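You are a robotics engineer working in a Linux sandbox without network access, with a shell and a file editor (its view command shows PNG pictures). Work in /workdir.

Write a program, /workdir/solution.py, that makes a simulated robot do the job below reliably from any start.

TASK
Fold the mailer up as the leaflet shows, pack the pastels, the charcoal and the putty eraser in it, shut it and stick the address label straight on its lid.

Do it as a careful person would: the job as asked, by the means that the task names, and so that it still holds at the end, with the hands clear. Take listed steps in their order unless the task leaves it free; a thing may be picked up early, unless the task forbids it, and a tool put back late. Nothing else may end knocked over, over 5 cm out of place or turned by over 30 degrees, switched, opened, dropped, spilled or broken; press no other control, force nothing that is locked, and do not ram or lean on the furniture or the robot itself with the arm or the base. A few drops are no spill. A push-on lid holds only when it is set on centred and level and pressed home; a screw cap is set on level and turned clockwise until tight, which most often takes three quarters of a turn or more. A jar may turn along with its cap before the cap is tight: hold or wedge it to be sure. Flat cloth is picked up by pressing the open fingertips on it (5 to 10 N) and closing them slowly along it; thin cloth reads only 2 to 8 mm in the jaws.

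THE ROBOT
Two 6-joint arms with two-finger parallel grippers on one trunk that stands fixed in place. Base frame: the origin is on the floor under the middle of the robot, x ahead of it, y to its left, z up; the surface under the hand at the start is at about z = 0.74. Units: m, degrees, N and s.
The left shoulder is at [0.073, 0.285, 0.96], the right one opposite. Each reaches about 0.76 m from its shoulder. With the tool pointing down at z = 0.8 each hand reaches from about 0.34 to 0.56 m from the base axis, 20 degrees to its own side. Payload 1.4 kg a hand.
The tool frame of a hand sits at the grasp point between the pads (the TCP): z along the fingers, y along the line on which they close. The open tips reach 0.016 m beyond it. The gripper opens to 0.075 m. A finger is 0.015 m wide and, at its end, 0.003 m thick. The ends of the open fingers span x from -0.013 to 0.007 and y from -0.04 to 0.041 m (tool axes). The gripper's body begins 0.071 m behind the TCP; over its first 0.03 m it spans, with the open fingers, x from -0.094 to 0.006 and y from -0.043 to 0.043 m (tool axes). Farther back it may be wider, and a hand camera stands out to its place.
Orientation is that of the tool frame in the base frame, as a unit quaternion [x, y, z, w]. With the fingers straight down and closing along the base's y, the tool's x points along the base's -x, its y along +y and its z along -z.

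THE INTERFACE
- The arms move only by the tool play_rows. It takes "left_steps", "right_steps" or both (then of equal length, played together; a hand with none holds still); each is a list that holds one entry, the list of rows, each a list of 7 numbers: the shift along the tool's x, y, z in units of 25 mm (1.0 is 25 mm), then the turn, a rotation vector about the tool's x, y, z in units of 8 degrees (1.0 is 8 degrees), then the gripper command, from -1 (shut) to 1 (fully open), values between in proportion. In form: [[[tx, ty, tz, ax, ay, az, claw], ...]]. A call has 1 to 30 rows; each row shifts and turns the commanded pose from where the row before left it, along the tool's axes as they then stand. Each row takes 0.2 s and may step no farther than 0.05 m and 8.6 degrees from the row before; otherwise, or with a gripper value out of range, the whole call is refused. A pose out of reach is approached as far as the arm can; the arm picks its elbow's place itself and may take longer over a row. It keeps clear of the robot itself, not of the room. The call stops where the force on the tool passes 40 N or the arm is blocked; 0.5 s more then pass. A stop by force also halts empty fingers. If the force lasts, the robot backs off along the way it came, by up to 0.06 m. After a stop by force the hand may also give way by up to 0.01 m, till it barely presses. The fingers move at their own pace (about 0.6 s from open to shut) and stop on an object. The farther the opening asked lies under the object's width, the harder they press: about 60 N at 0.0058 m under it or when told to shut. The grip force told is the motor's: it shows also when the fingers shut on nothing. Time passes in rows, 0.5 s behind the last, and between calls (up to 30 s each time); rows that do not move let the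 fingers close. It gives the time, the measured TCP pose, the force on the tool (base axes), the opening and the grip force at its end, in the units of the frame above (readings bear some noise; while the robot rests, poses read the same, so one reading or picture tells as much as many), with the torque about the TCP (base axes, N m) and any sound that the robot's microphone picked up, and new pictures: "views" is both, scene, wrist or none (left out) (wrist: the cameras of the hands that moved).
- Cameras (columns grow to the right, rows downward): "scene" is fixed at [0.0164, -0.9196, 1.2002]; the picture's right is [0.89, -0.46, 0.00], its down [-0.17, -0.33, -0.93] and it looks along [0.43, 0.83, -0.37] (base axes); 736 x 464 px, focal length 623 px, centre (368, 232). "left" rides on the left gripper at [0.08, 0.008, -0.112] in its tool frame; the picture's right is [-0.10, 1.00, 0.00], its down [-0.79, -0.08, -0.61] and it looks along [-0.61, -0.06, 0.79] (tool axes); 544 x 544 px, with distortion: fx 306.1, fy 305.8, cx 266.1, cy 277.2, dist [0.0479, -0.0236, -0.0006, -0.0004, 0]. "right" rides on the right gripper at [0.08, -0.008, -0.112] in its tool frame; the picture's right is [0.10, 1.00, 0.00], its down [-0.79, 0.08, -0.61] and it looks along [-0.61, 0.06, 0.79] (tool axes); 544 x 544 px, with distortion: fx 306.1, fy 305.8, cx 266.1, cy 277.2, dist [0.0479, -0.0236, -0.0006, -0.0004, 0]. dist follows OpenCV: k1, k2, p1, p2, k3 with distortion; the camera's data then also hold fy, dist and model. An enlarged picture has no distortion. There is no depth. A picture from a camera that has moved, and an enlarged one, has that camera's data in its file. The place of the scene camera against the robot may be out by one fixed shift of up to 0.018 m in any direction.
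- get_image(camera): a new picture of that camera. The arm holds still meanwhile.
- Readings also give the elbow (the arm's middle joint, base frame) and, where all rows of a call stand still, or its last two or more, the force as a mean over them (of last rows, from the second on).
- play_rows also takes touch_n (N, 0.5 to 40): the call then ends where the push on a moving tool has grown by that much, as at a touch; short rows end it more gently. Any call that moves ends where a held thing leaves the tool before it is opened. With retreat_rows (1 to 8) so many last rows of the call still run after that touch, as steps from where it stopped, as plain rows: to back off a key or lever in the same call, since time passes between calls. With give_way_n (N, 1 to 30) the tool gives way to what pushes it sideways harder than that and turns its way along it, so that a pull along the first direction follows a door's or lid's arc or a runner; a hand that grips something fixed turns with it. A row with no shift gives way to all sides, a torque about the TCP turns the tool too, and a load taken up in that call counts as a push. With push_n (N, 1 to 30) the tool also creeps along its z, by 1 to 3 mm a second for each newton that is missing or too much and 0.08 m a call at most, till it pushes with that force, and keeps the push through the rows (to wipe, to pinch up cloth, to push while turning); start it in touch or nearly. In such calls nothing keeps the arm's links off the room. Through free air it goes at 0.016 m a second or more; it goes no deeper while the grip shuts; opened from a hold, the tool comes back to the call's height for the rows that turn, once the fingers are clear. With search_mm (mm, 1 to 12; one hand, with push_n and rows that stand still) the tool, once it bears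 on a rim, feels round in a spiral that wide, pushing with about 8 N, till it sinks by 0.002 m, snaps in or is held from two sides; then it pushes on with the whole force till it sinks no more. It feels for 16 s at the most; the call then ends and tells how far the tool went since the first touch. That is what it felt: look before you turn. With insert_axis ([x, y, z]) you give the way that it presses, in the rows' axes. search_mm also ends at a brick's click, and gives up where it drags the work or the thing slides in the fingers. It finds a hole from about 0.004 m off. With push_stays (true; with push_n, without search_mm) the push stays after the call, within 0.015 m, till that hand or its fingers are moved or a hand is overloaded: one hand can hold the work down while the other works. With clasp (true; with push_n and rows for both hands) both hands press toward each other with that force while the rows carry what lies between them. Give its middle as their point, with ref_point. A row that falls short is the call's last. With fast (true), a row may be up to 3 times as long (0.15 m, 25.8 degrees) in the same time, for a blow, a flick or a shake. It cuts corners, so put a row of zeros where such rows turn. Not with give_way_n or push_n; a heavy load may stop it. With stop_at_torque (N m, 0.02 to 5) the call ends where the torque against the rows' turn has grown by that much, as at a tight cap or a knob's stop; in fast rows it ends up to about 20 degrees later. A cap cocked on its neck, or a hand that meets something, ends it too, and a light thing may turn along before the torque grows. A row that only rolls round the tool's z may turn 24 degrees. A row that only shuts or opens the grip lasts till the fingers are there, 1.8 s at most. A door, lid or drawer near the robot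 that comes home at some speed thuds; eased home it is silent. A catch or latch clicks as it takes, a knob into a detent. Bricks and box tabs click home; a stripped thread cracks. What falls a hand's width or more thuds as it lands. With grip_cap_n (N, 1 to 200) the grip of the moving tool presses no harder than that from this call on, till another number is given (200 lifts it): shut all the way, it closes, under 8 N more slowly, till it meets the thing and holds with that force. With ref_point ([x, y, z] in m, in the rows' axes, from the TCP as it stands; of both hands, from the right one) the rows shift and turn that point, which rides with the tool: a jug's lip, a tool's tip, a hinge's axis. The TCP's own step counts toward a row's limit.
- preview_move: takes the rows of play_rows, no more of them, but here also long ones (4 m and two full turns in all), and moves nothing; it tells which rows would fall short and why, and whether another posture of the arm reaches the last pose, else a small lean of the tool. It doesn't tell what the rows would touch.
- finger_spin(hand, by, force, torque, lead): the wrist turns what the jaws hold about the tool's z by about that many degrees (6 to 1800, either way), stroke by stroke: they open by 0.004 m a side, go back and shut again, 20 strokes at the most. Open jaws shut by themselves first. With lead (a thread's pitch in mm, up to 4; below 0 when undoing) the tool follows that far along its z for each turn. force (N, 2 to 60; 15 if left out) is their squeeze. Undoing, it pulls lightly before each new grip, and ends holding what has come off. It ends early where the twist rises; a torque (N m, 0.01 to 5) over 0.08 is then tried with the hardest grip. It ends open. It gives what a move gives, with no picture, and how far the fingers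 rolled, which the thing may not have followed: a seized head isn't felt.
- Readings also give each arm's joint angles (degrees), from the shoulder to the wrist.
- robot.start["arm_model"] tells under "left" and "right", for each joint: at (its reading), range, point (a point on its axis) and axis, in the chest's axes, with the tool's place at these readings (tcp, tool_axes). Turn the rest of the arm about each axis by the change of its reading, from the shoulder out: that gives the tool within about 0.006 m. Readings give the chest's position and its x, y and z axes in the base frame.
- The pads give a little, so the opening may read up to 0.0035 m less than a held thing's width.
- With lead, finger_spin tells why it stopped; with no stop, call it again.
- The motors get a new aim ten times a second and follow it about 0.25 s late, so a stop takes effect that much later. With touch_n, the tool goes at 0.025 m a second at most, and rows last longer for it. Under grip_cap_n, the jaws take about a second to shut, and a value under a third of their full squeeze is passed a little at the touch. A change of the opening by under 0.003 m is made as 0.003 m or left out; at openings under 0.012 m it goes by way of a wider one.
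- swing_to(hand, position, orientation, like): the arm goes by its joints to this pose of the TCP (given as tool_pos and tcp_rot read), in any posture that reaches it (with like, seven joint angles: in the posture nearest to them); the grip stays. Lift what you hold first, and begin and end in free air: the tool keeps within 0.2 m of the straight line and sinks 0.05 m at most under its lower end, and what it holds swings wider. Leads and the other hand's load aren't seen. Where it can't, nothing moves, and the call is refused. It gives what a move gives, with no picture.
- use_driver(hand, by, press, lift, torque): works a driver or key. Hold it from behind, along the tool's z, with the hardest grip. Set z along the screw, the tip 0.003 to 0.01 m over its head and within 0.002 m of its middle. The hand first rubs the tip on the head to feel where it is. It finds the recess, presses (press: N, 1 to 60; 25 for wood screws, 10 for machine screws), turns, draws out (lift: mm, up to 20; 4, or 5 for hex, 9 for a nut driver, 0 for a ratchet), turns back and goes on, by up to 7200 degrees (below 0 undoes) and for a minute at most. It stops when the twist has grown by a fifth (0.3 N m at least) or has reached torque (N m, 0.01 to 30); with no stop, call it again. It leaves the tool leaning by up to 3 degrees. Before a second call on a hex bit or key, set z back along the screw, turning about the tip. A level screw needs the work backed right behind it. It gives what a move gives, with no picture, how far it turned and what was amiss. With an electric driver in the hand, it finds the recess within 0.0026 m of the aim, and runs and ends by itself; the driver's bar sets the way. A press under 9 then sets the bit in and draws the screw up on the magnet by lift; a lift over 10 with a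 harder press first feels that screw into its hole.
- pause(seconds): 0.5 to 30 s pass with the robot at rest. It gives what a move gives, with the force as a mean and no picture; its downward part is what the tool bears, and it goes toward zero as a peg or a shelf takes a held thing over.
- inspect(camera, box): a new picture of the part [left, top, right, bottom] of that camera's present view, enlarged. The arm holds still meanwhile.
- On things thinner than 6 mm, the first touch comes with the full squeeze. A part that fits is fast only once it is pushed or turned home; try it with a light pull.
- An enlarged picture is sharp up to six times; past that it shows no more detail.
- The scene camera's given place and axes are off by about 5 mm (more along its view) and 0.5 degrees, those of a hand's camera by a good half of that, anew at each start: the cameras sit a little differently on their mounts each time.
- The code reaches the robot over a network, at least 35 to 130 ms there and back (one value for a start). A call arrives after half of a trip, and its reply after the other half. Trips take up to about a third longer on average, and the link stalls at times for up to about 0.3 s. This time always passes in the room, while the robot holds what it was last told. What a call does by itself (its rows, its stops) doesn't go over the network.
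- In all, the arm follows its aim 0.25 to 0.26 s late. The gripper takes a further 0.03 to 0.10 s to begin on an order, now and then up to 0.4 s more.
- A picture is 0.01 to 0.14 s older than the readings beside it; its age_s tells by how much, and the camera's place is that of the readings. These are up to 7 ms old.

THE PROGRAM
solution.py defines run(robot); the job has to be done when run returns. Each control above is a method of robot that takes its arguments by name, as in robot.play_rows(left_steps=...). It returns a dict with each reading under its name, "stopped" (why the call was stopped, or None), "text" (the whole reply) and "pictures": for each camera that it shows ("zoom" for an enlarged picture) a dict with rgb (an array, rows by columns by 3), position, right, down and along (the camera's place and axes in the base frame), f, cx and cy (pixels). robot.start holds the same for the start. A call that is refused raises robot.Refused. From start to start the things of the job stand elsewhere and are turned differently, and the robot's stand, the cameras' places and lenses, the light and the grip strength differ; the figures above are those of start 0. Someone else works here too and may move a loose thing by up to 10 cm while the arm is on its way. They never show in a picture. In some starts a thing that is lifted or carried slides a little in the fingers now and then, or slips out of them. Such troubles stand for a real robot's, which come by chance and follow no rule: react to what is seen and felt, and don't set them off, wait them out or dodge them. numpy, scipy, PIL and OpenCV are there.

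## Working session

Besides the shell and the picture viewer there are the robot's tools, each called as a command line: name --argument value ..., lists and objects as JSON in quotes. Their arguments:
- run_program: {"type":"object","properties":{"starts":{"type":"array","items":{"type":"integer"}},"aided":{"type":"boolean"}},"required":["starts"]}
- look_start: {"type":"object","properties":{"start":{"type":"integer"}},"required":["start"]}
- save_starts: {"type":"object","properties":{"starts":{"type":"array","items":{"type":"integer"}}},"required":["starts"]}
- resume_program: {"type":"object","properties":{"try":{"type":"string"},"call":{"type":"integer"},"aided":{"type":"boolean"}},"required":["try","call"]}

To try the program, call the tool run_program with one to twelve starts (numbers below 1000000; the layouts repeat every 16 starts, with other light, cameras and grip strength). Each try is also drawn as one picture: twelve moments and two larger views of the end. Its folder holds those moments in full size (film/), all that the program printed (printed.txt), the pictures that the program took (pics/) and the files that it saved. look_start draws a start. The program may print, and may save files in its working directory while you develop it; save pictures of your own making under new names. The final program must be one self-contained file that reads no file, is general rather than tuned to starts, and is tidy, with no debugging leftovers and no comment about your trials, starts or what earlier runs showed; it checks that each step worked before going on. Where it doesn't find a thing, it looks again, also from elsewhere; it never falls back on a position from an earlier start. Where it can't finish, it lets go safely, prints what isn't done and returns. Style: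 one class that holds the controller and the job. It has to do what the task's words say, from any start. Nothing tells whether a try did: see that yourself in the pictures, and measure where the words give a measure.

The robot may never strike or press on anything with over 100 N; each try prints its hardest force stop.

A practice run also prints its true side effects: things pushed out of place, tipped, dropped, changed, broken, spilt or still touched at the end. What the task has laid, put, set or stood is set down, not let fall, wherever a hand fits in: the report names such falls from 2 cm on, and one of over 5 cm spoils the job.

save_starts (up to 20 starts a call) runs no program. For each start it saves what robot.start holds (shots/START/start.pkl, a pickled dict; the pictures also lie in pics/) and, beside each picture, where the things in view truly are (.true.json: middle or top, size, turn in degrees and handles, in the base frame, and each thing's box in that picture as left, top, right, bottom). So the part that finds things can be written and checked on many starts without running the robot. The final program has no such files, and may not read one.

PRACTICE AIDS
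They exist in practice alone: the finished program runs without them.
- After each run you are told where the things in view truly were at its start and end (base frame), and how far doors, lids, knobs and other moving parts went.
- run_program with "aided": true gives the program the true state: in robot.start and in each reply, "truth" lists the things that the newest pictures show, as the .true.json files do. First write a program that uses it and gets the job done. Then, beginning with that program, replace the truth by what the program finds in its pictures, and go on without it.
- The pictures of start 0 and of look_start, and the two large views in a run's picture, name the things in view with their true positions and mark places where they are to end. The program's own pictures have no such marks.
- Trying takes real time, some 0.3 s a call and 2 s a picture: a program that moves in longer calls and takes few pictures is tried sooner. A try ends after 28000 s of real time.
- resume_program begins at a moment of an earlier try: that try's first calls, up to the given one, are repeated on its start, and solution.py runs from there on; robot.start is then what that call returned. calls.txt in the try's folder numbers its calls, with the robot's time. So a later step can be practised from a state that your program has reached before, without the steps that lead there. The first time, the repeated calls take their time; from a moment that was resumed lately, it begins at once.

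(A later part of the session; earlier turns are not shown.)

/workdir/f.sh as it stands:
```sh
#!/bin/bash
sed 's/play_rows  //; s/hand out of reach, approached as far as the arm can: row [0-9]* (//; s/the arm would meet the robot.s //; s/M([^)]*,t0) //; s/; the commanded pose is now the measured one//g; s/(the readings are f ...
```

```bash
cd /workdir && cat dev/fold.py
```

```text
    # ------------------------------------------------------------ ways to handle card

    def crease(self, name, **angles):
        """A crease's frame (mm) in the mailer's: x along it, y toward its flap when flat, z to the inner side."""
        panel = PANELS[name]
        frame = panel_poses({**self.angles, **angles})[panel.parent] @ pose(
            panel.pivot, np.column_stack([panel.axis, np.cross(UP, panel.axis), UP]))
        return pose(frame[:3, 3] / MM, frame[:3, :3])

    def hover(self, h, point, R, height=110, **options):
        self.glide({h: self.at((point[0], point[1], height), R)}, **options)

    def hold(self, h, point, R, force=22, height=110):
        """Pins the mailer to the table with the shut fingertips."""
        self.hover(h, point, R, height, jaws=0)
        self.move({h: self.at((*point, 10), R)}, rest=1)
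        self.move({h: [self.at((*point, 2), R), self.pressing(h, (*point, 3), R, (0, 0, -force))]}, speed=0.04)
        self.pin = np.array([*point, 3.0])
        self.note(h, 'hold')

    def lift_off(self, *hands, height=110):
        """Takes the load off the hands, then lifts them straight up."""
        rests = {h: self.hand(h) for h in hands}
        self.move({h: [shifted(T, (0, 0, 5 * MM)), shifted(T, (0, 0, TABLE + height * MM - apply(T, POINT)[2]))]
                   for h, T in rests.items()})

    def toward_pin(self, point, force, most=0.6):
        """The force, with its level part turned toward the finger that holds the mailer so that this won't spin."""
        level, way = force * (1, 1, 0), unit((self.pin - point) * (1, 1, 0))
        side = np.cross(UP, level)
        return force + side * np.clip(way @ side / max(way @ level, 1e-6), -most, most)

    def drag(self, goal, across, level):
        """Slides the mailer to `goal` under a fingertip of each hand, `across` from its middle and at that `level` (mm)."""
        spots = {h: np.array([s * across, np.clip(350 + level - apply(self.mailer, (s * across * MM, 0, 0))[0] / MM, -40, 40), level])
                 for h, s in SIDE.items()}
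        R = {h: ry(SIDE[h] * 10) @ rx(5) @ down(-90) for h in HANDS}
        self.glide({h: self.at(spots[h] + (0, 0, 100 - level / 2), R[h]) for h in HANDS}, jaws=0, rest=2)
        self.locate("right")
        self.move({h: self.at(spots[h] + (0, 0, 7), R[h]) for h in HANDS}, rest=1)
        self.move({h: self.pressing(h, spots[h], R[h], (0, 0, -9)) for h in HANDS}, speed=0.04)
        start, paths, touch = self.mailer, {h: [] for h in HANDS}, {h: self.tip(h) * MM for h in HANDS}
        for u in np.linspace(0, 1, 6):
            self.mailer = blend(start, goal, u)
            for h in HANDS:
                way = (apply(goal, spots[h] * MM) - apply(start, spots[h] * MM)) @ self.mailer[:3, :3]
                pull = 6 * way / max(np.linalg.norm(way), 10 * MM)
                paths[h].append(self.pressing(h, spots[h], R[h], pull + (0, 0, -9)))
        self.move(paths, speed=0.08, rest=1)
        for _ in range(5):
            miss = {h: (apply(goal, touch[h]) - apply(self.hand(h), POINT)) * (1, 1, 0) for h in HANDS}
            if max(map(np.linalg.norm, miss.values())) < 3 * MM:
                break
            self.move({h: shifted(self.goal[h], miss[h]) for h in HANDS}, speed=0.05)
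        self.lift_off(*HANDS, height=110 + level / 2)

    def at_home(self, within):
        miss = inv(self.home) @ self.mailer
        return np.linalg.norm(miss[:2, 3]) < within * MM and abs(yaw_of(miss)) < within / 2.8

    def slide_home(self, across, level, within):
        for _ in range(4):
            if self.at_home(within):
                return
            self.drag(self.home, across, level)
            self.park("left")
            self.side_view("right")
        require(self.at_home(1.5 * within), "the mailer won't slide to its working place")

    def pry(self, h, name, along, edge, upright, rise, press=28):
        """Lifts a flat flap with one hand: a fingertip pins the card at the crease, the other squeezes the flap's
        cut edge, and the hand rolls about the first."""
        C, gap = self.crease(name), min(edge + 6, 74)
        axis, out = C[:3, 0], C[:3, 1]
        side = np.sign(upright[:, 1] @ out)
        corner = -0.007 * np.sign(upright[2, 0]) * (abs(upright[2, 0]) > 0.1)
        outer, R = np.array([corner, side * gap / 2 * MM, TIP]), turn(axis, -2.4) @ upright
        middle, foot = outer * (1, 0, 1), apply(C, (along, edge + 2.5, -1.5))
        self.glide({h: self.at(foot + 100 * UP, rx(15) @ R, outer)}, jaws=gap)
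        for bias in (1.2, 1.2, 1.5, 0.9, 1.2, 1.5):
            self.move({h: self.at(foot + 30 * UP, R, outer)}, jaws=gap, rest=2)
            self.locate(h)
            over = self.at(foot + 7 * UP, R, outer)
            self.move({h: over}, rest=1)
            self.settle(h, over, local=outer)
            spot = apply(inv(self.mailer) @ self.goal[h], middle) / MM * (1, 1, 0) - 1.5 * UP
            self.move({h: [self.at(spot, R, middle)] * 3 + [self.pressing(h, spot, R, (3 - press) * UP, middle, moment * axis)
                                                            for moment in (0.3, bias)]}, speed=0.03, rest=1)
            self.note(h, 'down', outer)
            self.jaws(h, gap - 20, grip_cap_n=9, rest=6)
            inner = np.array([corner, -side * self.gap(h) / 2, TIP])
            pin, spare = self.tip(h, inner) * (1, 1, 0) + 3 * UP, self.gap(h) / MM - edge
            self.note(h, 'pinned', inner)
            if spare > -5:
                for angles, squeeze in (((0, 2, 4, 8), 9), (np.linspace(8, rise, 7), 13)):
                    self.turning({h: [self.pressing(h, pin, turn(axis, angle) @ R, -press * UP, inner,
                                                    crease_moment(name, angle) * axis) for angle in angles]},
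                                 [{name: angle} for angle in angles], speed=0.06, rest=1, grip_cap_n=squeeze)
                self.note(h, 'pried', inner)
                if self.gap(h) > (edge - 9) * MM:
                    self.dwell(h, 'held', 8)
                    self.angles[name] = 15
                    return
            self.angles[name] = 0
            self.withdraw(h, opening=gap, by=25)
            foot = foot + out * (2.5 if spare < -13 else min(spare + 1.5, 0))
        raise Unfinished(f"the {name} flap can't be lifted")

    def hook(self, h, name, along, edge, upright, end, depth=12):
        """Hooks the shut fingers behind the edge of a flap that stands a little up, and pulls it up to `end`."""
        C, begin = self.crease(name), self.angles[name]
        axis, out = C[:3, 0], C[:3, 1]

        def behind(angle, off=0.0):
            roll = turn(axis, np.interp(angle, (begin, 40, 100), (0, 3, 55)))
            point = apply(C @ pose(R=rx(angle)), (along, edge, -1.5)) + roll @ ((3.5 + off) * out - depth * UP)
            return point + UP * max(0, 3 - point[2]), roll @ upright

        point, R = behind(begin, 2)
        self.hover(h, point, R, height=70, jaws=0)
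        self.move({h: self.at(point + 35 * UP, R)}, rest=2)
        self.locate(h, **{name: (0, 40)})
        begin = self.angles[name]
        point, R = behind(begin, 2)
        self.move({h: self.at(point + 20 * UP, R)}, rest=1)
        self.settle(h, self.at(point + 20 * UP, R))
        self.move({h: self.at(point, R)}, speed=0.05, rest=1)
        self.note(h, 'behind')
        angles, path = np.linspace(begin, end, 11), []
        for angle in angles:
            point, R = behind(angle)
            pull = max(crease_moment(name, angle, begin) / (edge * MM), 2)
            force = C[:3, :3] @ rx(angle) @ (0, -pull * np.interp(angle, (70, 100), (1, 2)), pull)
            path.append(self.pressing(h, point, R, self.toward_pin(point, force, np.interp(angle, (70, 100), (0.6, 0)))))
        self.turning({h: path}, [{name: angle} for angle in angles], speed=0.06)
        self.note(h, 'hooked')
        lag = np.linalg.norm(apply(self.goal[h], POINT) - apply(self.hand(h), POINT))
        require(lag > 12 * MM, f"the fingers have slipped off the {name} wall")

    def turning(self, paths, states, **options):
        """Moves the hands while the creases pass through these states."""
        self.move(paths, **options)
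        self.angles.update(states[-1])

    def withdraw(self, *hands, opening, by):
        """Unloads the hands, opens them and draws them back along their fingers."""
        poses = {h: self.hand(h) for h in hands}
        self.move({h: T @ pose((0, 0, -2 * MM)) for h, T in poses.items()}, jaws=opening, grip_cap_n=200, rest=2)
        self.move({h: T @ pose((0, 0, -by * MM)) for h, T in poses.items()})

    def fold(self, h, name, along, edge, upright, end, leans=(0, 20)):
        """Gets under a flap that stands a little up and carries it round to the angle `end`."""
        C = self.crease(name)
        out = C[:3, 1]
        self.hover(h, apply(C, (along, edge + 10, 0)), turn(C[:3, 0], -leans[0]) @ upright, jaws=0, rest=2)
        self.locate(h, **{name: (0, 60)})
        begin = self.angles[name]
        depth = min(15.0, edge * np.sin(np.radians(begin)) - 2)
        path, angles = [], np.linspace(begin, end, int((end - begin) / 9) + 2)
        for angle in angles:
            flap = C @ pose(R=rx(angle))
            R = turn(C[:3, 0], -np.interp(angle, (begin, 70), leans)) @ upright
            slant = np.radians(max(80 - angle, 0))
            point = apply(flap, (along, edge - depth * np.cos(slant), -3.5 - depth * np.sin(slant)))
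            force = flap[:3, :3] @ (0, -2, crease_moment(name, angle, begin) / ((edge - depth / 2) * MM))
            path.append(self.pressing(h, point, R, self.toward_pin(point, force)))
            if angle == begin:
                self.move({h: [self.at(point + 13 * out + 15 * UP, R), self.at(point + 11 * out, R)]})
        self.turning({h: path}, [{name: angle} for angle in angles], speed=0.08)
        self.dwell(h, 'folded')
        back = [apply(C @ pose(R=rx(angle)), (along, reach, -3.5)) for angle, reach in
                ((end - 20, edge - depth + 3), (end - 45, edge), (end - 65, edge + 25))]
        self.turning({h: [self.at(point, R) for point in back]},
                     [{name: angle} for angle in (end - 20, end - 45, 0.6 * end)], speed=0.1)
        self.note(h, 'let go')

    def dwell(self, h, tag, seconds=20):
        self.take(self.robot.pause(seconds=seconds))
        self.note(h, tag)

    def held(self, grip, **angles):
        """The hand's pose in the mailer's frame (mm) when it has `grip` and the creases stand at `angles`."""
        T = panel_poses({**self.angles, **angles})[grip.panel] @ grip.pose
        return T[:3, 3] / MM, T[:3, :3]

    def pinch(self, h, grip, opening=45, **angles):
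        """Comes down along a flap and takes it by its faces, which sets its crease to `angles`."""
        now, (point, R) = self.held(grip)[0], self.held(grip, **angles)
        self.glide({h: self.at(now - 100 * R[:, 2], R)}, jaws=opening, grip_cap_n=200)
        self.move({h: self.at(now, R)}, rest=1)
        self.holding[h] = grip.panel
        self.turning({h: [self.at(point, R)]}, [angles], jaws=0, speed=0.04, rest=3)
        self.note(h, 'pinched')
        require(MM < self.gap(h) < 9 * MM, f"the fingers have missed the {grip.panel} panel")

    def against(self, name, angle, spot, R, off=0.0):
        """Where the shut fingertips are when they lie against a flap's outer face at `spot` of the flat blank."""
        P = panel_poses({**self.angles, name: angle})[name]
        ribs = RIBS @ R.T @ P[:3, :3] + np.array([*spot, 0]) * MM
        over = inside(PANELS[name].shape, ribs[:, :2])
        return apply(P, (spot[0] * MM, spot[1] * MM, -ribs[over, 2].max() - off * MM)) / MM, P[:3, 2]

    def push_round(self, h, name, spot, turned, end, way_in):
        """Pushes a flap that stands in the air round its crease and holds it there till the fold has set."""
        rest, C = self.angles.get(name, 0), self.crease(name)
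        radius = np.linalg.norm(np.cross(np.array([*spot, 1.5]) * MM - PANELS[name].pivot, PANELS[name].axis))
        start = self.against(name, rest, spot, turned(rest), off=15)[0]
        self.glide({h: self.at(start + way_in, turned(rest))}, jaws=0)
        self.move({h: self.at(start, turned(rest))}, rest=1)
        self.note(h, 'behind')
        angles, path = np.linspace(rest, end, int((end - rest) / 10) + 2), []
        for angle in angles:
            point, normal = self.against(name, angle, spot, turned(angle))
            path.append(self.pressing(h, point, turned(angle), normal * crease_moment(name, min(angle - rest, 50)) / radius))
        self.turning({h: path}, [{name: angle} for angle in angles], speed=0.08)
        for _ in range(3):
            miss = (point - self.tip(h)) @ normal
            self.note(h, 'miss %.0f' % miss)
            if miss < 2:
                break
            self.move({h: shifted(self.goal[h], self.mailer[:3, :3] @ normal * min(1.5 * miss, 12) * MM)}, speed=0.05)
        self.dwell(h, 'bent')
        angles = np.linspace(end, 0.6 * end - 15, 6)[1:]
        self.turning({h: [self.at(self.against(name, angle, spot, turned(angle))[0], turned(angle)) for angle in angles]},
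                     [{name: max(angle, 0.6 * end)} for angle in angles])
        self.move({h: shifted(self.goal[h] @ pose((0, 0, -35 * MM)), 25 * MM * UP)})
        self.note(h, 'let go')

    def clamp(self, h, lean=25):
        """Holds the mailer by its front wall, slides it to its working place and presses it to the table."""
        s = SIDE[h]
        if self.holding.get(h) != "front":
            self.release(*HANDS)
            self.clamping = grip_on("front", (s * 45, -105), (-s * np.tan(np.radians(lean)), 1), (s, 0))
            self.pinch(h, self.clamping, front=89)
        elif self.at_home(10):
            return
        self.carrier, grip = None, self.clamping
        self.mailer = self.home
        self.move({h: self.at(*self.held(grip))}, speed=0.06, rest=1)
        self.move({h: self.pressing(h, *self.held(grip), -18 * UP)}, speed=0.04)
        self.attach(h)
        self.pin = self.held(grip)[0]
        self.note(h, 'clamped')

    def release(self, *hands):
        """Has these hands let go of the front wall or the lid and stand back."""
        for h in hands:
            panel = self.holding.pop(h, None)
            if self.carrier and self.carrier[0] == h:
                self.carrier = None
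            if panel == "lid":
                T, way = self.hand(h), (self.mailer[:3, 0] * SIDE[h] * 95 + 35 * UP) * MM
                upright = pose(T[:3, 3], self.at(*self.held(LID_GRIP[h], back=88, lid=-8))[:3, :3])
                self.move({h: T}, jaws=75, rest=3)
                self.move({h: shifted(upright, way)})
            elif panel:
                self.withdraw(h, opening=35, by=60 if panel == "front" else 75)
            self.park(h)

    def leave(self, h, height=150):
        self.lift_off(h, height=height)
        self.park(h)

    # ------------------------------------------------------------ the steps

    def square_up(self):
        """Lays the blank square in the free space between the label feeder and the goods."""
        if self.label is None:
            self.find_label()
        self.work_at(0.37)
        self.slide_home(130, 3, within=7)

    def work_at(self, x, aside=0.0, yaw=-90):
        y = self.label[1, 3] - 0.35
        self.home = flat_pose(x, np.clip(y + aside, min(y, -0.09), max(y, 0.13)), yaw)

    def front_wall(self, h):
        g, s = OTHER[h], SIDE[h]
        if self.angles["front"] < 9:
            self.square_up()
            self.park(g)
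            self.pry(h, "front", -s * 40, 70.3, ry(s * 25) @ down(90 - 90 * s), 41)
            self.withdraw(h, opening=75, by=25)
            self.glide({h: self.at((s * 60, -90, 130), down(90 - 90 * s))}, rest=2)
            self.locate(h, front=(0, 40))
            self.park(h)
            require(self.angles["front"] > 8, "the front wall has fallen flat again")
        self.hold(g, (-s * 42, 24), rx(5) @ ry(-s * 38) @ down(90 + 90 * s), height=110)
        self.fold(h, "front", -s * 32, 70.3, ry(s * 30) @ down(90 - 90 * s), 156)
        self.leave(h, 130)
        self.lift_off(g, height=130)
        self.angles.update(fearL=-26, fearR=-26)
        self.side_view(g, front=(0, 125))
        require(self.angles["front"] > 72, "the front wall doesn't stand")

    def fold_ear(self, h, name, spot, turned, way_in, look):
        look(h, **{name: (-50, 110)})
        if self.angles[name] < 70:
            self.push_round(h, name, spot, turned, 138, way_in)
            self.lift_off(h, height=120)
            look(h, **{name: (-50, 120)})
        require(self.angles[name] > 66, "an ear isn't folded in")

    def front_ear(self, h):
        s = SIDE[h]

        def turned(angle):
            return rx(np.interp(angle, (-30, 10, 120), (3, 10, 0))) @ ry(s * 35) @ down(-90 + 35 * s)

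        self.work_at(0.405)
        self.clamp(OTHER[h])
        self.fold_ear(h, "fear" + h[0].upper(), (s * 135, -85), turned, (s * 40, 0, 60), self.side_view)

    def back_wall(self, h):
        """One hand pulls the wall upright by its ear; the other then takes the lid by a wing and bends the wall over."""
        g, s = OTHER[h], SIDE[h]
        self.work_at(0.37)
        if self.angles["back"] < 38:
            self.clamp(g)
            self.park(h)
            if self.angles["back"] < 9:
                self.pry(h, "back", s * 108, 67.6, down(90 - 90 * s), 38)
                self.withdraw(h, opening=75, by=45)
            self.hook(h, "back", s * 116, 67, ry(s * 25) @ down(90 - 90 * s), 104)
            self.release(g)
            self.angles["back"] = 98
            self.note(h, 'alone')
            self.pinch(g, LID_GRIP[g], 75)
            self.move({g: self.propping(g, 98, 0, 50, 12), h: self.hand(h) @ pose((0, 0, -3 * MM))}, speed=0.05)
            self.move({h: self.goal[h] @ pose((0, 0, -40 * MM))})
            self.leave(h, 170)
        else:
            self.take_lid(g)
        self.note(g, 'has it')
        states = np.linspace((98, 0), (140, -34), 6)[1:]
        self.turning({g: [self.propping(g, a, b, 0.55 * a, 14) for a, b in states]},
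                     [{"back": a, "lid": b} for a, b in states], speed=0.06)
        self.dwell(g, 'bent')
        states = np.linspace((140, -34), (92, -24), 6)[1:]
        self.turning({g: [self.propping(g, a, b, 82, 12) for a, b in states]},
                     [{"back": a, "lid": b} for a, b in states], speed=0.06, rest=2)
        self.note(g, 'propped')
        self.attach(g)

    def take_lid(self, h):
        if self.holding.get(h) != "lid":
            self.release(*HANDS)
            self.pinch(h, LID_GRIP[h], 75, back=88, lid=-8)
            self.move({h: self.propping(h, 92, -24, 82, 12)}, speed=0.05)
            self.attach(h)

    def propping(self, h, back, lid, rest, weight):
        """The pose in which a hand that pinches the lid holds the back wall at an angle and presses it to the table."""
        point, R = self.held(LID_GRIP[h], back=back, lid=lid)
        wall, hinge = crease_moment("back", back, rest), crease_moment("lid", lid)
        arm = rx(back) @ (0, 0.0711, 0)
        force = np.array([0, (-weight * arm[1] - wall + hinge) / arm[2], -weight])
        moment = np.array([hinge, 0, 0]) - np.cross(point * MM - arm - (point[0] * MM, 0.059, 0), force)
        return self.pressing(h, point, R, force, moment=moment)

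    def prop(self, h):
        """Holds the mailer by its lid, with the back wall upright, and slides it to its working place."""
        self.take_lid(h)
        for _ in range(3):
            self.side_view(OTHER[h], back=(50, 115), lid=(-40, 30))
            if self.at_home(8):
                break
            goal = self.home @ inv(self.mailer) @ self.goal[h]
            self.move({h: [blend(self.goal[h], goal, 1.8), goal]}, speed=0.04, rest=1)
            self.note(h, 'rehomed')

    def true_up(self, h, **doubt):
        """Looks at the back wall, which the other hand holds, and has that hand set it upright."""
        g = OTHER[h]
        for _ in range(4):
            self.side_view(h, back=(50, 115), lid=(-40, 30), **doubt)
            miss = self.angles["back"] - 88.5
            if abs(miss) < 2.5:
                break
            self.move({g: shifted(self.goal[g], self.mailer[:3, 1] * np.clip(miss, -12, 12) * MM)}, speed=0.04)

    def back_ear(self, h, look):
        s = SIDE[h]

        def turned(angle):
            swing, out, forward = (np.interp(angle, (-15, 25, 70, 120), k)
                                   for k in ((-20, -5, 30, 55), (52, 56, 45, 45), (-8, 18, 32, 24)))
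            return rx(forward) @ ry(s * out) @ down(-90 + s * swing)

        self.fold_ear(h, "bear" + h[0].upper(), (s * 134, 97), turned, (s * 42, -5, 32), look)

    def beside(self, h, x, z, lean, push=0, lift=0, deep=False):
        """A pose over a side; in a `deep` one the whole inner wall fits between the fingers."""
        s, (y, R) = SIDE[h], (-22, rx(-10) @ OVER_SIDE) if deep else (-8, OVER_SIDE)
        return self.pressing(h, (s * x, y, z), ry(s * lean) @ R, np.array([s * push, 0, lift]))

    def trace(self, h, way, deep=False, **options):
        names = [part + h[0].upper() for part in ("outer", "top", "inner")]
        self.turning({h: [self.beside(h, *row[:3], *row[4:6], deep) for row in way]},
                     [dict(zip(names, row[6:])) for row in way], jaws=[row[3] for row in way], **options)

    def raise_side(self, h):
        """Pries the side's end up, gets a finger behind it and swings the whole side up."""
        name = "inner" + h[0].upper()
        if self.angles[name] < 9:
            self.pry(h, name, 8 * SIDE[h], 68, OVER_SIDE, 42)
            self.withdraw(h, opening=75, by=30)
        self.glide({h: self.beside(h, 225, 100, 0)}, jaws=72, grip_cap_n=200, rest=2)
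        self.locate(h, **{name: (0, 40)})
        require(self.angles[name] > 8, "the inner wall has fallen flat again")
        start = self.beside(h, *RAISING[0, :3])
        self.move({h: shifted(start, 30 * MM * UP)})
        self.move({h: start}, speed=0.06, rest=1)
        self.settle(h, start, within=1.5 * MM, tries=2)
        self.note(h, 'behind')
        self.trace(h, RAISING[1:], speed=0.06)
        self.note(h, 'raised')

    def crease_side(self, h):
        """Pinches the side down to the crease at its top and bends it there, so that it will fold at both creases."""
        self.glide({h: self.beside(h, *RAISING[-1, :3], deep=True)})
        self.trace(h, CREASING[:1], deep=True, speed=0.08, rest=1)
        self.note(h, 'inserted')
        self.settle(h, self.goal[h], within=2 * MM, tries=1)
        self.jaws(h, 0, rest=4)
        self.note(h, 'pinched')
        require(MM < self.gap(h) < 9 * MM, f"the fingers have missed the {h} side")
        self.trace(h, CREASING[1:], deep=True, speed=0.06)
        self.note(h, 'creased')

    def roll_side(self, h):
        """One finger rolls the inner wall over the ears while the other backs the outer wall; both then squeeze it home."""
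        self.glide({h: self.beside(h, *ROLLING[0, :3])}, jaws=60, grip_cap_n=200)
        self.trace(h, ROLLING[1:], speed=0.045, rest=3)
        self.note(h, 'forked')
        self.trace(h, [(95, 15, 0, 0, 0, 0, 90, 80, 100)], rest=5)
        self.note(h, 'squeezed')
        self.jaws(h, 0, grip_cap_n=14, rest=2)
        self.trace(h, [(95, 12, 0, 0, 0, -force, 90, 85, 95) for force in (10, 18)], speed=0.03, rest=1)
        self.note(h, 'slid')
        self.withdraw(h, opening=30, by=90)

    def side_wall(self, h):
        outer, top, inner = (self.angles[part + h[0].upper()] for part in ("outer", "top", "inner"))
        self.park(h)
        if outer < 15:
            self.raise_side(h)
            self.crease_side(h)
        elif top + inner < 45:
            self.glide({h: self.beside(h, 215, 135, 33)}, jaws=60, grip_cap_n=200)
            self.crease_side(h)
        self.roll_side(h)

    def press_side(self, h):
        s, names = SIDE[h], [part + h[0].upper() for part in ("outer", "top", "inner")]
        R = rx(8) @ down(90 - 90 * s)
        self.glide({h: self.at((s * 95, 0, 100), R)}, jaws=0)
        self.move({h: self.at((s * 95, 0, 81), R)}, rest=1)
        self.turning({h: [self.pressing(h, (s * 94, 0, 74), R, -force * UP) for force in (5, 28)]},
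                     [dict(zip(names, (90, 88, 92)))] * 2, speed=0.03, rest=1)
        self.note(h, 'pressed')
        self.lift_off(h, height=130)

    def side(self, h):
        """Folds a back ear in and rolls that side over its ears, while the other hand holds the mailer."""
        g, tag = OTHER[h], h[0].upper()
        if self.locked:
            self.work_at(min(0.37, self.label[0, 3] + 0.04), SIDE[h] * 0.04, -94 if h == "right" else -90)
            self.clamp(g)
        else:
            self.prop(g)
        look = self.side_view if self.locked else self.true_up
        if self.angles["bear" + tag] < 66:
            self.back_ear(h, look)
        else:
            look(h)
        if self.locked:
            self.work_at(0.37, SIDE[h] * 0.04)
            self.clamp(g)
        else:
            self.move({g: shifted(self.goal[g], -4 * MM * UP)})
        self.clicks = 0
        self.side_wall(h)
        if self.locked:
            self.release(g)
        for _ in range(2):
            self.press_side(h)
            if self.clicks:
                break
        else:
            self.angles.update({"top" + tag: 35, "inner" + tag: 70})
            self.side_view(h, **{"outer" + tag: (0, 95)})
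            require(self.angles["outer" + tag] > 80, f"the {h} side's tabs haven't clicked home")
        self.lock(front=89.4, back=89.5, **{part + tag: angle for part, angle in SIDE_HOME.items()})
        self.park(h)
        self.release(g)
        self.side_view(h, lid=(-40, 30))

    def lock(self, **angles):
        self.angles.update(angles)
        self.locked.update(angles)
```

```bash
cd /workdir && cat dev/ctl.py
```

```text
# ---------------------------------------------------------------- the job

PARKED = np.array([-8, 4, 101, 73, 90, -8.0])
SURVEY = np.array([(0, 21, 103, 67, 51, -8), (27, -18, 144, -1, 81, 26), (72, 7, 120, 52, 134, -43),
                   (57, 53, 52, 76, 104, -74), (63, 38, 62, 78, 130, 66)], float)
POINT = np.array([0, 0, TIP])
UP = np.array([0, 0, 1.0])
# The ways of the fingertips that work on a side: their place across the mailer and above the table (mm), the hand's
# lean, the opening (mm), the push across and up (N), and the angles of the outer wall, the wall's top and the inner wall.
RAISING = np.array([
    (215, 7, 2, 72, 0, 0, 0, 0, 15), (207, 8, 4, 72, -2.5, 0, 0, 0, 16), (203, 25, 13, 64, -3, 1, 0, 3, 22),
    (195, 44, 25, 54, -3, 1, 2, 7, 31), (181, 59, 32, 46, -2.5, 1, 8, 10, 35), (163, 79, 30, 44, -2, 1, 20, 10, 37),
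    (136, 100, 20, 44, -2.5, 1, 40, 10, 36), (105, 112, 10, 44, -2.5, 1, 61, 8, 32), (82, 115, 5, 44, -2.5, 0, 76, 7, 29),
    (135, 105, 20, 50, 0, 0, 53, 1, 19), (188, 90, 34, 50, 0, 0, 33, 0, 22)], float)
CREASING = np.array([
    (152, 39, 35, 36, 0, 0, 33, 0, 22), (152, 39, 35, 0, 0, 0, 34, 15, 5), (157, 31, 14, 0, 2, -3, 31, 43, 2),
    (161, 22, -7, 0, 2, -4, 18, 77, 2), (163, 12, -28, 0, 1.5, -4, 6, 96, 16), (145, 48, -10, 0, 0, 0, 42, 57, 1),
    (145, 48, -10, 30, 0, 0, 31, 50, 18), (138, 95, -10, 40, 0, 0, 31, 50, 18), (140, 145, 0, 50, 0, 0, 31, 50, 18)], float)
ROLLING = np.array([
    (200, 120, 30, 60, 0, 0, 31, 50, 18), (195, 78, 30, 60, 0, 0, 31, 50, 18), (140, 64, 30, 60, -2, 0, 51, 73, 24),
    (105, 70, 28, 54, -3, -1, 73, 72, 23), (86, 62, 25, 44, -3, -3, 82, 77, 26), (84, 48, 16, 38, -3, -4, 88, 92, 33),
    (85, 33, 6, 34, -2, -3, 90, 95, 48), (87, 16, 0, 32, -1, 0, 90, 92, 66)], float)
OVER_SIDE = rx(20) @ down(-90)
SIDE_HOME = {"fear": 89.6, "bear": 89.6, "outer": 89.6, "top": 86, "inner": 93}
LID_GRIP = {h: grip_on("lid", (s * 76, 184), (-s * 0.77, -0.64), (s, 0)) for h, s in SIDE.items()}
ON_LABEL = rx(46) @ ry(-30) @ down(0)
CORNER = np.array([-7.5 * MM, 0, TIP])
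# The way of the fingertips that lay the label down: their place along the lid and above it (mm).
LAYING = [(2.5, 77), (-8, 66), (-17, 54), (-24, 40), (-27, 27), (-29, 16)]
BOARD, FEEDER = TABLE + 8 * MM, TABLE + 75 * MM
GOODS_PLACES = [(0.42, -0.34), (0.3, -0.34), (0.52, -0.34), (0.42, -0.48), (0.3, -0.48), (0.42, -0.22)]
LABEL_PLACES = [(0.39, 0.38), (0.3, 0.36), (0.47, 0.4), (0.36, 0.5), (0.36, 0.25)]
# For each of the goods: how far from its middle it is gripped (mm), with what force (N), and where in the mailer
# its left end is set down (mm).
PACKING = {"charcoal": (10, 10, (-63, 8)), "pastels": (18, 10, (-73, -7)), "putty eraser": (0, 6, (30, -7))}


def as_rows(steps, openings):
    return [np.r_[step[:3] / 0.025, np.degrees(step[3:]) / 8, np.clip(opening / 37.5 - 1, -1, 1)].tolist()
            for step, opening in zip(steps, openings)]


class Unfinished(Exception):
    """A step has not had its effect."""


def require(condition, trouble):
    if not condition:
        raise Unfinished(trouble)


class Job:
    def __init__(self, robot):
        self.robot = robot
        self.reply = robot.start
        chest = np.array(robot.start["chest position"])
        self.chain = {h: make_chain(robot.start["arm_model"][h], chest) for h in HANDS}
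        self.errors = {h: ERROR_MEAN.copy() for h in HANDS}
        self.mount = dict(MOUNTS)
        self.heading = {h: np.zeros(6) for h in HANDS}
        self.opening = {h: 75 for h in HANDS}
        self.command, self.aimed, self.goal = {}, {}, {}
        for h in HANDS:
            self.resync(h)
        self.mailer = self.home = self.label = self.carrier = self.clamping = self.pin = self.set_down = None
        self.angles = dict.fromkeys(list(PANELS)[1:], 0.0)
        self.locked = set()
        self.holding = {}
        self.clicks = 0

    # ------------------------------------------------------------ readings

    def joints(self, h):
        return np.array(self.reply[h + "_joint angles"])[JOINTS]

    def read_pose(self, h):
        return pose(self.reply[h + "_tool_pos"], Rotation.from_quat(self.reply[h + "_tcp_rot"]).as_matrix())

    def gap(self, h):
        return self.reply[h + "_finger_gap"]

    def force(self, h):
        return np.array(self.reply[h + "_wrist_force"])

    def hand(self, h):
        """Where the hand truly is."""
        q, chain = self.joints(h), self.chain[h]
        return self.read_pose(h) @ inv(forward(chain, q)[0]) @ self.posed(h, q - PLAY * self.heading[h])

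    def posed(self, h, q):
        return true_forward(self.chain[h], self.errors[h], q)

    def tip(self, h, local=POINT):
        """A point of the hand in the mailer's frame, in millimetres."""
        return apply(inv(self.mailer) @ self.hand(h), local) / MM

    def take(self, reply):
        before = {h: self.joints(h) for h in HANDS}
        self.reply = reply
        self.clicks += reply["text"].count("click")
        for h in HANDS:
            moved = self.joints(h) - before[h]
            self.heading[h] = np.clip(self.heading[h] + moved / 0.15 * (np.abs(moved) > 0.15), -1, 1)
        if self.carrier:
            h, grip = self.carrier
            T = self.hand(h) @ grip
            self.mailer = flat_pose(T[0, 3], T[1, 3], yaw_of(T))

    def attach(self, h):
        """From now on the mailer is taken to move with this hand."""
        self.carrier = h, inv(self.hand(h)) @ self.mailer

    def resync(self, h):
        self.command[h], self.aimed[h], self.goal[h] = self.read_pose(h), self.joints(h), self.hand(h)

    # ------------------------------------------------------------ motion

    def at(self, point, R, local=POINT):
        """The hand's pose with its point `local` on `point` (mm) and turned by R, both in the mailer's frame."""
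        return self.mailer @ hand_at(np.array(point, float) * MM, R, local)

    def posture(self, h, goal):
        q, margin = any_inverse(self.chain[h], self.errors[h], goal)
        if margin < 0.5:
            raise Unfinished(f"the {h} hand can't reach {np.round(goal[:3, 3], 3)}: {np.round(q)}")
        return q

    def pressing(self, h, point, R, force, local=POINT, moment=(0, 0, 0)):
        """As `at`, but so far beyond that the soft joints push there with `force` and twist with `moment`."""
        q = self.posture(h, self.at(point, R, local))
        T, points, axes = forward(self.chain[h], q)
        M = self.mailer[:3, :3]
        torque = np.cross(axes, apply(T, local) - points) @ M @ force + axes @ M @ moment
        return self.posed(h, q + np.degrees(torque / STIFFNESS))

    def move(self, paths, speed=0.15, rest=0, jaws=None, **options):
        """Takes each hand through its poses, in step with the other; `jaws` is the opening (mm), or one for each pose."""
        paths = {h: [p] if isinstance(p, np.ndarray) else list(p) for h, p in paths.items()}
        legs = max(map(len, paths.values()))
        paths = {h: [self.goal[h]] + p + p[-1:] * (legs - len(p)) for h, p in paths.items()}
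        goals, marks = {h: [] for h in paths}, []
        for i in range(legs):
            steps = [untwist(inv(p[i]) @ p[i + 1]) for p in paths.values()]
            n = max(max(np.linalg.norm(s[:3]) / (0.2 * speed), np.degrees(np.linalg.norm(s[3:])) / 7.5) for s in steps)
            n = max(1, int(np.ceil(n - 1e-6)))
            marks.append(n + (marks[-1] if marks else -1))
            for h, p in paths.items():
                goals[h] += [blend(p[i], p[i + 1], k / n) for k in range(1, n)] + [p[i + 1]]
        goals = {h: g + g[-1:] * rest for h, g in goals.items()}
        openings = {h: np.interp(range(len(g)), marks, np.broadcast_to(self.opening[h] if jaws is None else jaws, legs))
                    for h, g in goals.items()}
        plans = {h: self.plan(h, g) for h, g in goals.items()}
        for i in range(0, marks[-1] + 1 + rest, 30):
            rows = {h + "_steps": [as_rows(steps[i:i + 30], openings[h][i:i + 30])] for h, (steps, _, _) in plans.items()}
            self.take(self.robot.play_rows(**rows, **options))
            halt = re.search(r"(?:stopped in|the arm can:) rows? (\d+)", self.reply["text"])
            if halt or self.reply["stopped"]:
                done = i + (int(halt[1]) if halt else 1)
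                self.opening.update({h: openings[h][done - 1] for h in goals})
                left = {h: g[done:] for h, g in goals.items()}
                return self.go_on(left, speed=speed, jaws=None if jaws is None else list(openings.values())[0][done:], **options)
        for h, (_, self.command[h], self.aimed[h]) in plans.items():
            self.goal[h], self.opening[h] = goals[h][-1], openings[h][-1]

    def go_on(self, paths, **options):
        """Takes up a move that has ended early, unless an arm met something."""
        stopped, idle = self.reply["stopped"], {h: self.goal[h] for h in HANDS if h not in paths}
        for h in HANDS if stopped else paths:
            self.resync(h)
        short = re.search(r"short by ([\d.]+) m and ([\d.]+) deg", self.reply["text"])
        if stopped and "left the tool" not in stopped or short and (float(short[1]) > 0.012 or float(short[2]) > 6):
            raise Unfinished(stopped or "an arm fell short of its aim")
        if stopped and idle:
            self.move(idle, speed=0.05)
        if all(paths.values()):
            self.move(paths, **options)

    def plan(self, h, goals):
        command, q, steps = self.command[h], self.aimed[h], []
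        for goal in goals:
            q, margin = inverse(self.chain[h], self.errors[h], goal, q)
            if margin < 0.3:
                raise Unfinished(f"the {h} hand can't reach {np.round(goal[:3, 3], 3)}: {np.round(q)}")
            T = forward(self.chain[h], q)[0]
            steps.append(untwist(inv(command) @ T))
            command = T
        return steps, command, q

    def glide(self, goals, **options):
        """Takes each hand by its joints to a pose or a posture."""
        ends = {h: g if g.ndim == 1 else self.posture(h, g) for h, g in goals.items()}
        n = max(int(np.abs(q - self.aimed[h]).max() / 4.5) + 1 for h, q in ends.items())
        return self.move({h: [self.posed(h, k) for k in np.linspace(self.aimed[h], q, n + 1)[1:]]
                          for h, q in ends.items()}, speed=0.24, **options)

    def can_reach(self, h, goal):
        q, margin = any_inverse(self.chain[h], self.errors[h], goal)
        if margin < 4:
            return False
        steps = self.plan(h, [self.posed(h, k) for k in np.linspace(self.aimed[h], q, 9)[1:]])[0]
        return "short" not in self.robot.preview_move(**{h + "_steps": [as_rows(steps, [75] * len(steps))]})["text"]

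    def jaws(self, h, opening, **options):
        self.move({h: self.goal[h]}, jaws=opening, **options)

    def rise(self, *hands, height=0.94):
        self.move({h: shifted(self.goal[h], (0, 0, max(0.0, height - self.goal[h][2, 3]))) for h in hands})

    def park(self, *hands):
        away = {h: PARKED for h in hands if np.abs(self.aimed[h] - PARKED).max() > 1}
        if away:
            self.glide(away)

    def settle(self, h, goal, within=1.0 * MM, tries=3, local=POINT):
        """Shifts the command until the fingertips rest at `goal`."""
        for _ in range(tries):
            miss = apply(goal, local) - apply(self.hand(h), local)
            if np.linalg.norm(miss) < within:
                break
            self.move({h: shifted(self.goal[h], miss)}, rest=1)

    # ------------------------------------------------------------ seeing

    def look(self, h):
        view = make_view(self.robot.get_image(camera=h)["pictures"][h])
        view.hand, view.gap, view.q = h, self.gap(h), self.joints(h) - PLAY * self.heading[h]
        view.slip = view.T @ inv(MOUNTS[h]) @ inv(forward(self.chain[h], self.joints(h))[0])
        view.T = view.slip @ self.posed(h, view.q) @ self.mount[h]
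        hide(view, [apply(inv(self.mount[h]), hull) for hull in hand_hulls(view.gap)], 6)
        g = OTHER[h]
        joints = forward(self.chain[g], self.joints(g))[1]
        links = [(self.hand(g), hull) for hull in hand_hulls(self.gap(g)) + WRIST_HULLS]
        links += [(np.eye(4), np.vstack([joints[i] + BALL, joints[i + 1] + BALL])) for i in (2, 3)]
        hide(view, [apply(inv(view.T) @ T, hull) for T, hull in links], 8)
        return view

    def facing(self, eye, target, frame=None):
        """The hand's pose that shows `target` from `eye` (mm) in the part of the picture that the fingers leave free."""
        R = aim(np.subtract(target, eye), -UP) @ ry(15)
        return (self.mailer if frame is None else frame) @ hand_at(np.multiply(eye, MM), R, MOUNTS["left"][:3, 3] * (1, 0, 1))

    def locate(self, h, view=None, **doubt):
        """Learns the mailer's place and shape from the hand's camera; the named creases may stand anywhere in a range."""
        view = view or self.look(h)
        loose = [name for name, angle in self.angles.items() if abs(angle) > 3 and name not in self.locked]
        for x, y in ((0, 0), (0.07, 0), (-0.07, 0), (0, 0.07), (0, -0.07)):
            fit = fit_mailer(view, self.mailer @ pose((x, y, 0)), self.angles, doubt, loose)
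            self.seen(view, fit, doubt)
            if fit and fit.share > (0.65 if x or y else 0.45):
                self.mailer, self.angles = fit.mailer, fit.angles
                if self.carrier:
                    self.attach(self.carrier[0])
                return
        raise Unfinished("the mailer isn't seen where it was")

    def side_view(self, h, **doubt):
        self.glide({h: self.facing((SIDE[h] * 260, -110, 270), (SIDE[h] * 90, 0, 35))}, rest=2)
        self.locate(h, **doubt)

    def sight(self, h, name, near, least=0.68, **search):
        """The pose of a thing's top, if the hand's camera shows it in the plane of `near`."""
        top, score = find_print(self.look(h), name, near, **search)
        self.sighted(name, top, score)
        return top if score > least else None

    def search(self, h, name, places, level, **search):
        """Looks down at one place after another until a thing shows."""
        for x, y in places:
            near = flat_pose(x, y, -90, level)
            self.glide({h: self.facing((0, (0.26 - x) * 700, (1.05 - level) / MM), (0, 0, 0), near)}, jaws=75, rest=2)
            top = self.sight(h, name, near, **search)
            if top is not None:
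                return top
        raise Unfinished(f"the {name} can't be found")

    def survey(self):
        """Looks at the flat blank from many postures to learn where it and the hands truly are."""
        views = []
        self.rise(*HANDS)
        self.park(*HANDS)
        for h in HANDS:
            for i, q in enumerate(SURVEY):
                self.glide({h: q}, jaws=0 if i == 3 else 75, rest=2)
                view = self.look(h)
                view.blank, view.information, share = fit_blank(view, find_blank(view)[0])
                self.say(h[0] + '%.2f' % share)
                if share > 0.7:
                    views.append(view)
            self.park(h)
            require(sum(view.hand == h for view in views) > 2, f"the {h} hand's camera doesn't show the blank")
        misfit = self.calibrate(views)
        self.say('misfit', np.round(misfit, 1))
        require(misfit.max() < 12, "the pictures of the blank don't agree")

    def calibrate(self, views):
        """Fits the arms' errors and the blank's place to the pictures of the flat blank."""
        n = len(ERROR_MEAN)
        for h in HANDS:
            self.mount[h] = fit_mount(h, [v for v in views if v.hand == h])
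        noise = np.diag(np.array([0.4 * MM] * 3 + [0.002] * 3) ** 2)
        roots = [np.linalg.inv(np.linalg.cholesky(9 * np.linalg.inv(v.information) + noise)) for v in views]

        def residual(x):
            parts = []
            for v, root in zip(views, roots):
                errors = x[:n] if v.hand == "left" else x[n:2 * n]
                camera = v.slip @ true_forward(self.chain[v.hand], errors, v.q) @ self.mount[v.hand]
                parts.append(root @ untwist(inv(camera) @ flat_pose(*x[-3:]) @ inv(v.blank)))
            return np.concatenate(parts)

        seen = views[-1].T @ views[-1].blank
        place = [seen[0, 3], seen[1, 3], yaw_of(seen)]
        x = prior = np.r_[ERROR_MEAN, ERROR_MEAN, place]
        spread = np.r_[ERROR_SPREAD, ERROR_SPREAD, 0.1, 0.1, 20]
        for scale in (200, 20, 4):
            x, _, r = solve(residual, x, prior, spread, scale, sigma=1, rounds=2)
        self.errors, self.mailer = {"left": x[:n], "right": x[n:2 * n]}, flat_pose(*x[-3:])
        for h in HANDS:
            self.goal[h] = self.posed(h, self.aimed[h])
        return np.abs(r).reshape(-1, 6).max(1)
```

```bash
cd /workdir && for s in 0 10; do echo "--- $s"; awk '/===== 1 /,0' runs/079_start$s/log.txt | ./f.sh 170 | head -42; done
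```

```text
--- 0
===== 1 lay the blank square call 26 t 66.3 01:54:13
28 SIGHT label 0.85 348,330,-91 true 348,330,815,-90,0
30 SEE r 0.89/253 mv -0.2,0.4,0.1 err -1,-4,-1 
41 SEE r 0.90/395 mv 6.2,-9.4,0.9 err 1,-5,-0 
43 SEE r 0.88/272 mv 0.6,1.7,0.0 err 2,-4,-0 
55 SEE r 0.89/410 mv -1.8,0.1,-1.5 err 1,-6,-0 
===== 2 fold up the front wall call 55 t 110.4 01:54:57
58 SEE r 0.90/167 mv -2.3,1.0,-0.1 err -1,-5,-1 
63 down r p 45.9,-141.7,-5.9 d 22,-31,-6 F 3,3,25 g74 
64 pinned r p 45.5,-70.4,-5.2 d 26,-33,-15 F 2,5,24 g68 
66 pried r p 47.1,-64.0,-4.8 d 13,21,-21 F -2,-0,23 g54 
70 SEE r 0.89/167 mv 1.6,-2.4,0.3 err -1,-5,-0 
74 down r p 45.4,-139.3,-5.9 d 23,-31,-5 F 1,-1,25 g74 
75 pinned r p 44.8,-66.1,-5.0 d 27,-33,-15 F 0,1,24 g70 
77 pried r p 47.5,-59.6,-5.4 d 12,20,-20 F -2,1,23 g54 
81 SEE r 0.90/165 mv 3.0,-1.7,0.1 err -1,-4,-0 
86 down r p 47.3,-141.1,-5.8 d 22,-34,-4 F 1,-2,28 g74 
87 pinned r p 46.9,-70.0,-6.1 d 27,-35,-14 F -0,0,26 g66 
89 pried r p 47.6,-62.1,-4.3 d 13,20,-21 F -3,1,23 g54 
93 SEE r 0.90/165 mv 1.1,-0.2,0.3 err -1,-5,-1 
98 down r p 48.2,-136.4,-6.7 d 20,-26,-5 F 3,-2,27 g74 
99 pinned r p 47.7,-63.9,-6.0 d 23,-27,-13 F 2,-2,26 g71 
101 pried r p 48.1,-60.4,-2.4 d 13,24,-23 F -3,-1,26 g66 front=39
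102 held r p 41.4,-86.8,21.5 d 15,21,-26 F -4,1,27 g66 
106 SEE r 0.94/204 mv 3.9,1.4,0.3 err 1,-5,-1 front=16
110 hold l p -46.8,20.5,0.2 d -30,-17,-24 F -3,-3,25 g0 front=16
112 SEE r 0.93/124 mv -0.4,-0.5,0.1 err 1,-5,-1 front=17
   # 113 play_rows stopped in row 5 (right hand): the force on the tool passed its limit at 40 N  stopped in row 5 (right hand): the force on the tool passed its limit at
113 TROUBLE stopped in row 5 (right hand): the force on the tool passed its limit at 40 N  ['front_wall:1255', 'fold:1133', 'move:805', 'go_on:816']
123 SEE r 0.88/400 mv 0.3,-1.3,0.2 err 1,-6,-0 front=16
126 hold l p -49.3,12.5,-3.7 d -27,-9,-20 F -5,-5,31 g0 
128 SEE r 0.92/124 mv 2.5,1.5,-0.1 err 1,-5,-0 front=17
   # 130 play_rows stopped in row 18 (right hand): the force on the tool passed its limit at 42 N  stopped in row 18 (right hand): the force on the tool passed its limit 
130 TROUBLE stopped in row 18 (right hand): the force on the tool passed its limit at 42 N ; the commanded pose is now the measured on ['front_wall:1255', 'fold:1134', 't
140 SEE r 0.86/496 mv -0.9,44.1,8.5 err 1,-5,-1 front=83
143 hold l p -50.3,10.0,-5.9 d -29,-7,-21 F -6,-7,38 g0 fearL=-2 fearR=-2 front=83
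145 SEE r 0.89/204 mv 8.3,5.6,0.1 err 0,-4,0 front=83
   # 147 play_rows stopped in row 10 (right hand): the force on the tool passed its limit at 53 N  stopped in row 10 (right hand): the force on the tool passed its limit 
147 TROUBLE stopped in row 10 (right hand): the force on the tool passed its limit at 53 N ; the commanded pose is now the measured on ['front_wall:1255', 'fold:1134', 't
157 SEE r 0.79/348 mv -0.5,11.0,2.8 err 2,-5,-1 front=71(84)
   # 160 play_rows stopped in row 7 (left hand): the force on the tool passed its limit at 44 N  stopped in row 7 (left hand): the force on the tool passed its limit at 4
160 TROUBLE stopped in row 7 (left hand): the force on the tool passed its limit at 44 N  ['front_wall:1254', 'hold:982', 'move:805', 'go_on:816']
--- 10
===== 1 lay the blank square call 26 t 66.7 01:54:13
28 SIGHT label 0.35 400,301,-84 true 298,330,815,-90,0
30 SIGHT label 0.91 293,331,-92 true 298,330,815,-90,0
32 SEE r 0.89/221 mv 0.1,0.7,0.1 err 1,-2,0 
42 SEE r 0.92/399 mv -1.1,-29.1,7.5 err 0,-4,-1 
44 SEE r 0.89/267 mv 0.0,1.6,0.0 err 0,-3,-1 
55 SEE r 0.89/400 mv 0.3,-4.8,2.9 err 1,-4,-0 
57 SEE r 0.87/274 mv 0.1,1.6,-0.0 err 1,-2,-0 
69 SEE r 0.88/405 mv 0.2,-1.9,0.5 err 0,-5,-1 
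===== 2 fold up the front wall call 69 t 130.9 01:55:20
73 SEE l 0.93/164 mv 2.6,1.7,-0.2 err 3,-3,-1 
76 down l p -43.7,-139.0,-6.3 d -24,-31,-7 F -1,2,24 g74 
77 pinned l p -43.6,-67.2,-5.1 d -27,-32,-17 F -1,0,24 g70 
79 pried l p -44.1,-62.4,-2.1 d -14,21,-25 F 2,1,27 g67 front=39
80 held l p -37.4,-88.4,21.2 d -15,18,-28 F 2,1,27 g67 
84 SEE l 0.96/201 mv -2.8,0.5,-0.2 err 1,-4,0 front=16
88 hold r p 48.9,14.8,-2.8 d 25,-17,-19 F 3,-3,27 g0 front=16
90 SEE l 0.98/124 mv 0.4,-1.0,-0.1 err 2,-5,0 front=16
93 folded l p -28.0,-5.8,30.0 d -16,-13,-15 F -0,-2,9 g0 fearL=-52 fearR=-52 front=153
94 let go l p -27.9,-60.1,98.7 d -4,-1,-2 F 3,3,-1 g0 fearL=-28 fearR=-28 front=92
99 SEE r 0.87/462 mv -0.9,1.5,0.1 err 2,-3,0 front=91
===== 3 fold in one front ear call 99 t 224.6 01:57:12
103 pinched l p -45.6,-59.1,48.5 d 1,-1,-1 F 0,0,4 g3 front=89
105 clamped l p -48.0,-74.7,46.0 d -16,1,-13 F 1,-0,22 g3 front=93
107 SEE r 0.84/397 mv -1.2,-19.0,0.5 err 1,-4,-0 fearR=-29
109 behind r p 114.9,-112.1,30.4 d -3,2,0 F 0,0,2 g0 
   # 110 play_rows stopped in row 15 (right hand): the force on the tool passed its limit at 47 N  stopped in row 15 (right hand): the force on the tool passed its limit 
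110 TROUBLE stopped in row 15 (right hand): the force on the tool passed its limit at 47 N ; the commanded pose is now the measured on ['front_ear:1278', 'fold_ear:1265',
116 SEE r 0.85/403 mv -2.8,2.3,0.2 err 1,-3,0 front=93 fearR=20
118 clamped l p -50.1,-72.4,44.7 d -13,6,-11 F -0,-1,25 g3 fearR=20 front=97
120 SEE r 0.85/410 mv -2.9,-18.2,0.7 err 0,-2,-0 fearR=20
122 behind r p 138.5,-67.4,30.5 d 3,1,-2 F 0,1,2 g0 
   # 123 play_rows stopped in row 7 (right hand): the force on the tool passed its limit at 46 N  stopped in row 7 (right hand): the force on the tool passed its limit at
123 TROUBLE stopped in row 7 (right hand): the force on the tool passed its limit at 46 N  ['front_ear:1278', 'fold_ear:1265', 'push_round:1180', 'turning:1898', 'turning
129 SEE r 0.86/411 mv -3.2,-0.5,0.1 err 0,-3,-0 front=97 fearR=19
131 clamped l p -49.0,-68.2,44.8 d -13,10,-12 F -2,-2,23 g3 M(0.389,-0.017,0.742,-89.0,t1) fearR=19 front=102 outerR=-2 topR=2
133 SEE r 0.84/418 mv -3.4,-18.7,1.1 err -2,-3,0 fearR=18
135 behind r p 141.1,-60.1,30.5 d -1,-3,-2 F 1,-1,2 g0 fearR=17
   # 136 play_rows stopped in row 6 (right hand): the force on the tool passed its limit at 44 N  stopped in row 6 (right hand): the force on the tool passed its limit at
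136 TROUBLE stopped in row 6 (right hand): the force on the tool passed its limit at 44 N  ['front_ear:1278', 'fold_ear:1265', 'push_round:1180', 'turning:1898', 'turning
145 SEE r 0.85/467 mv -1.9,1.0,-0.4 err 1,-4,-0 front=91 fearR=17
149 pinched l p -49.1,-58.5,47.0 d 4,-1,0 F 0,2,6 g2 front=90 outerR=0
```

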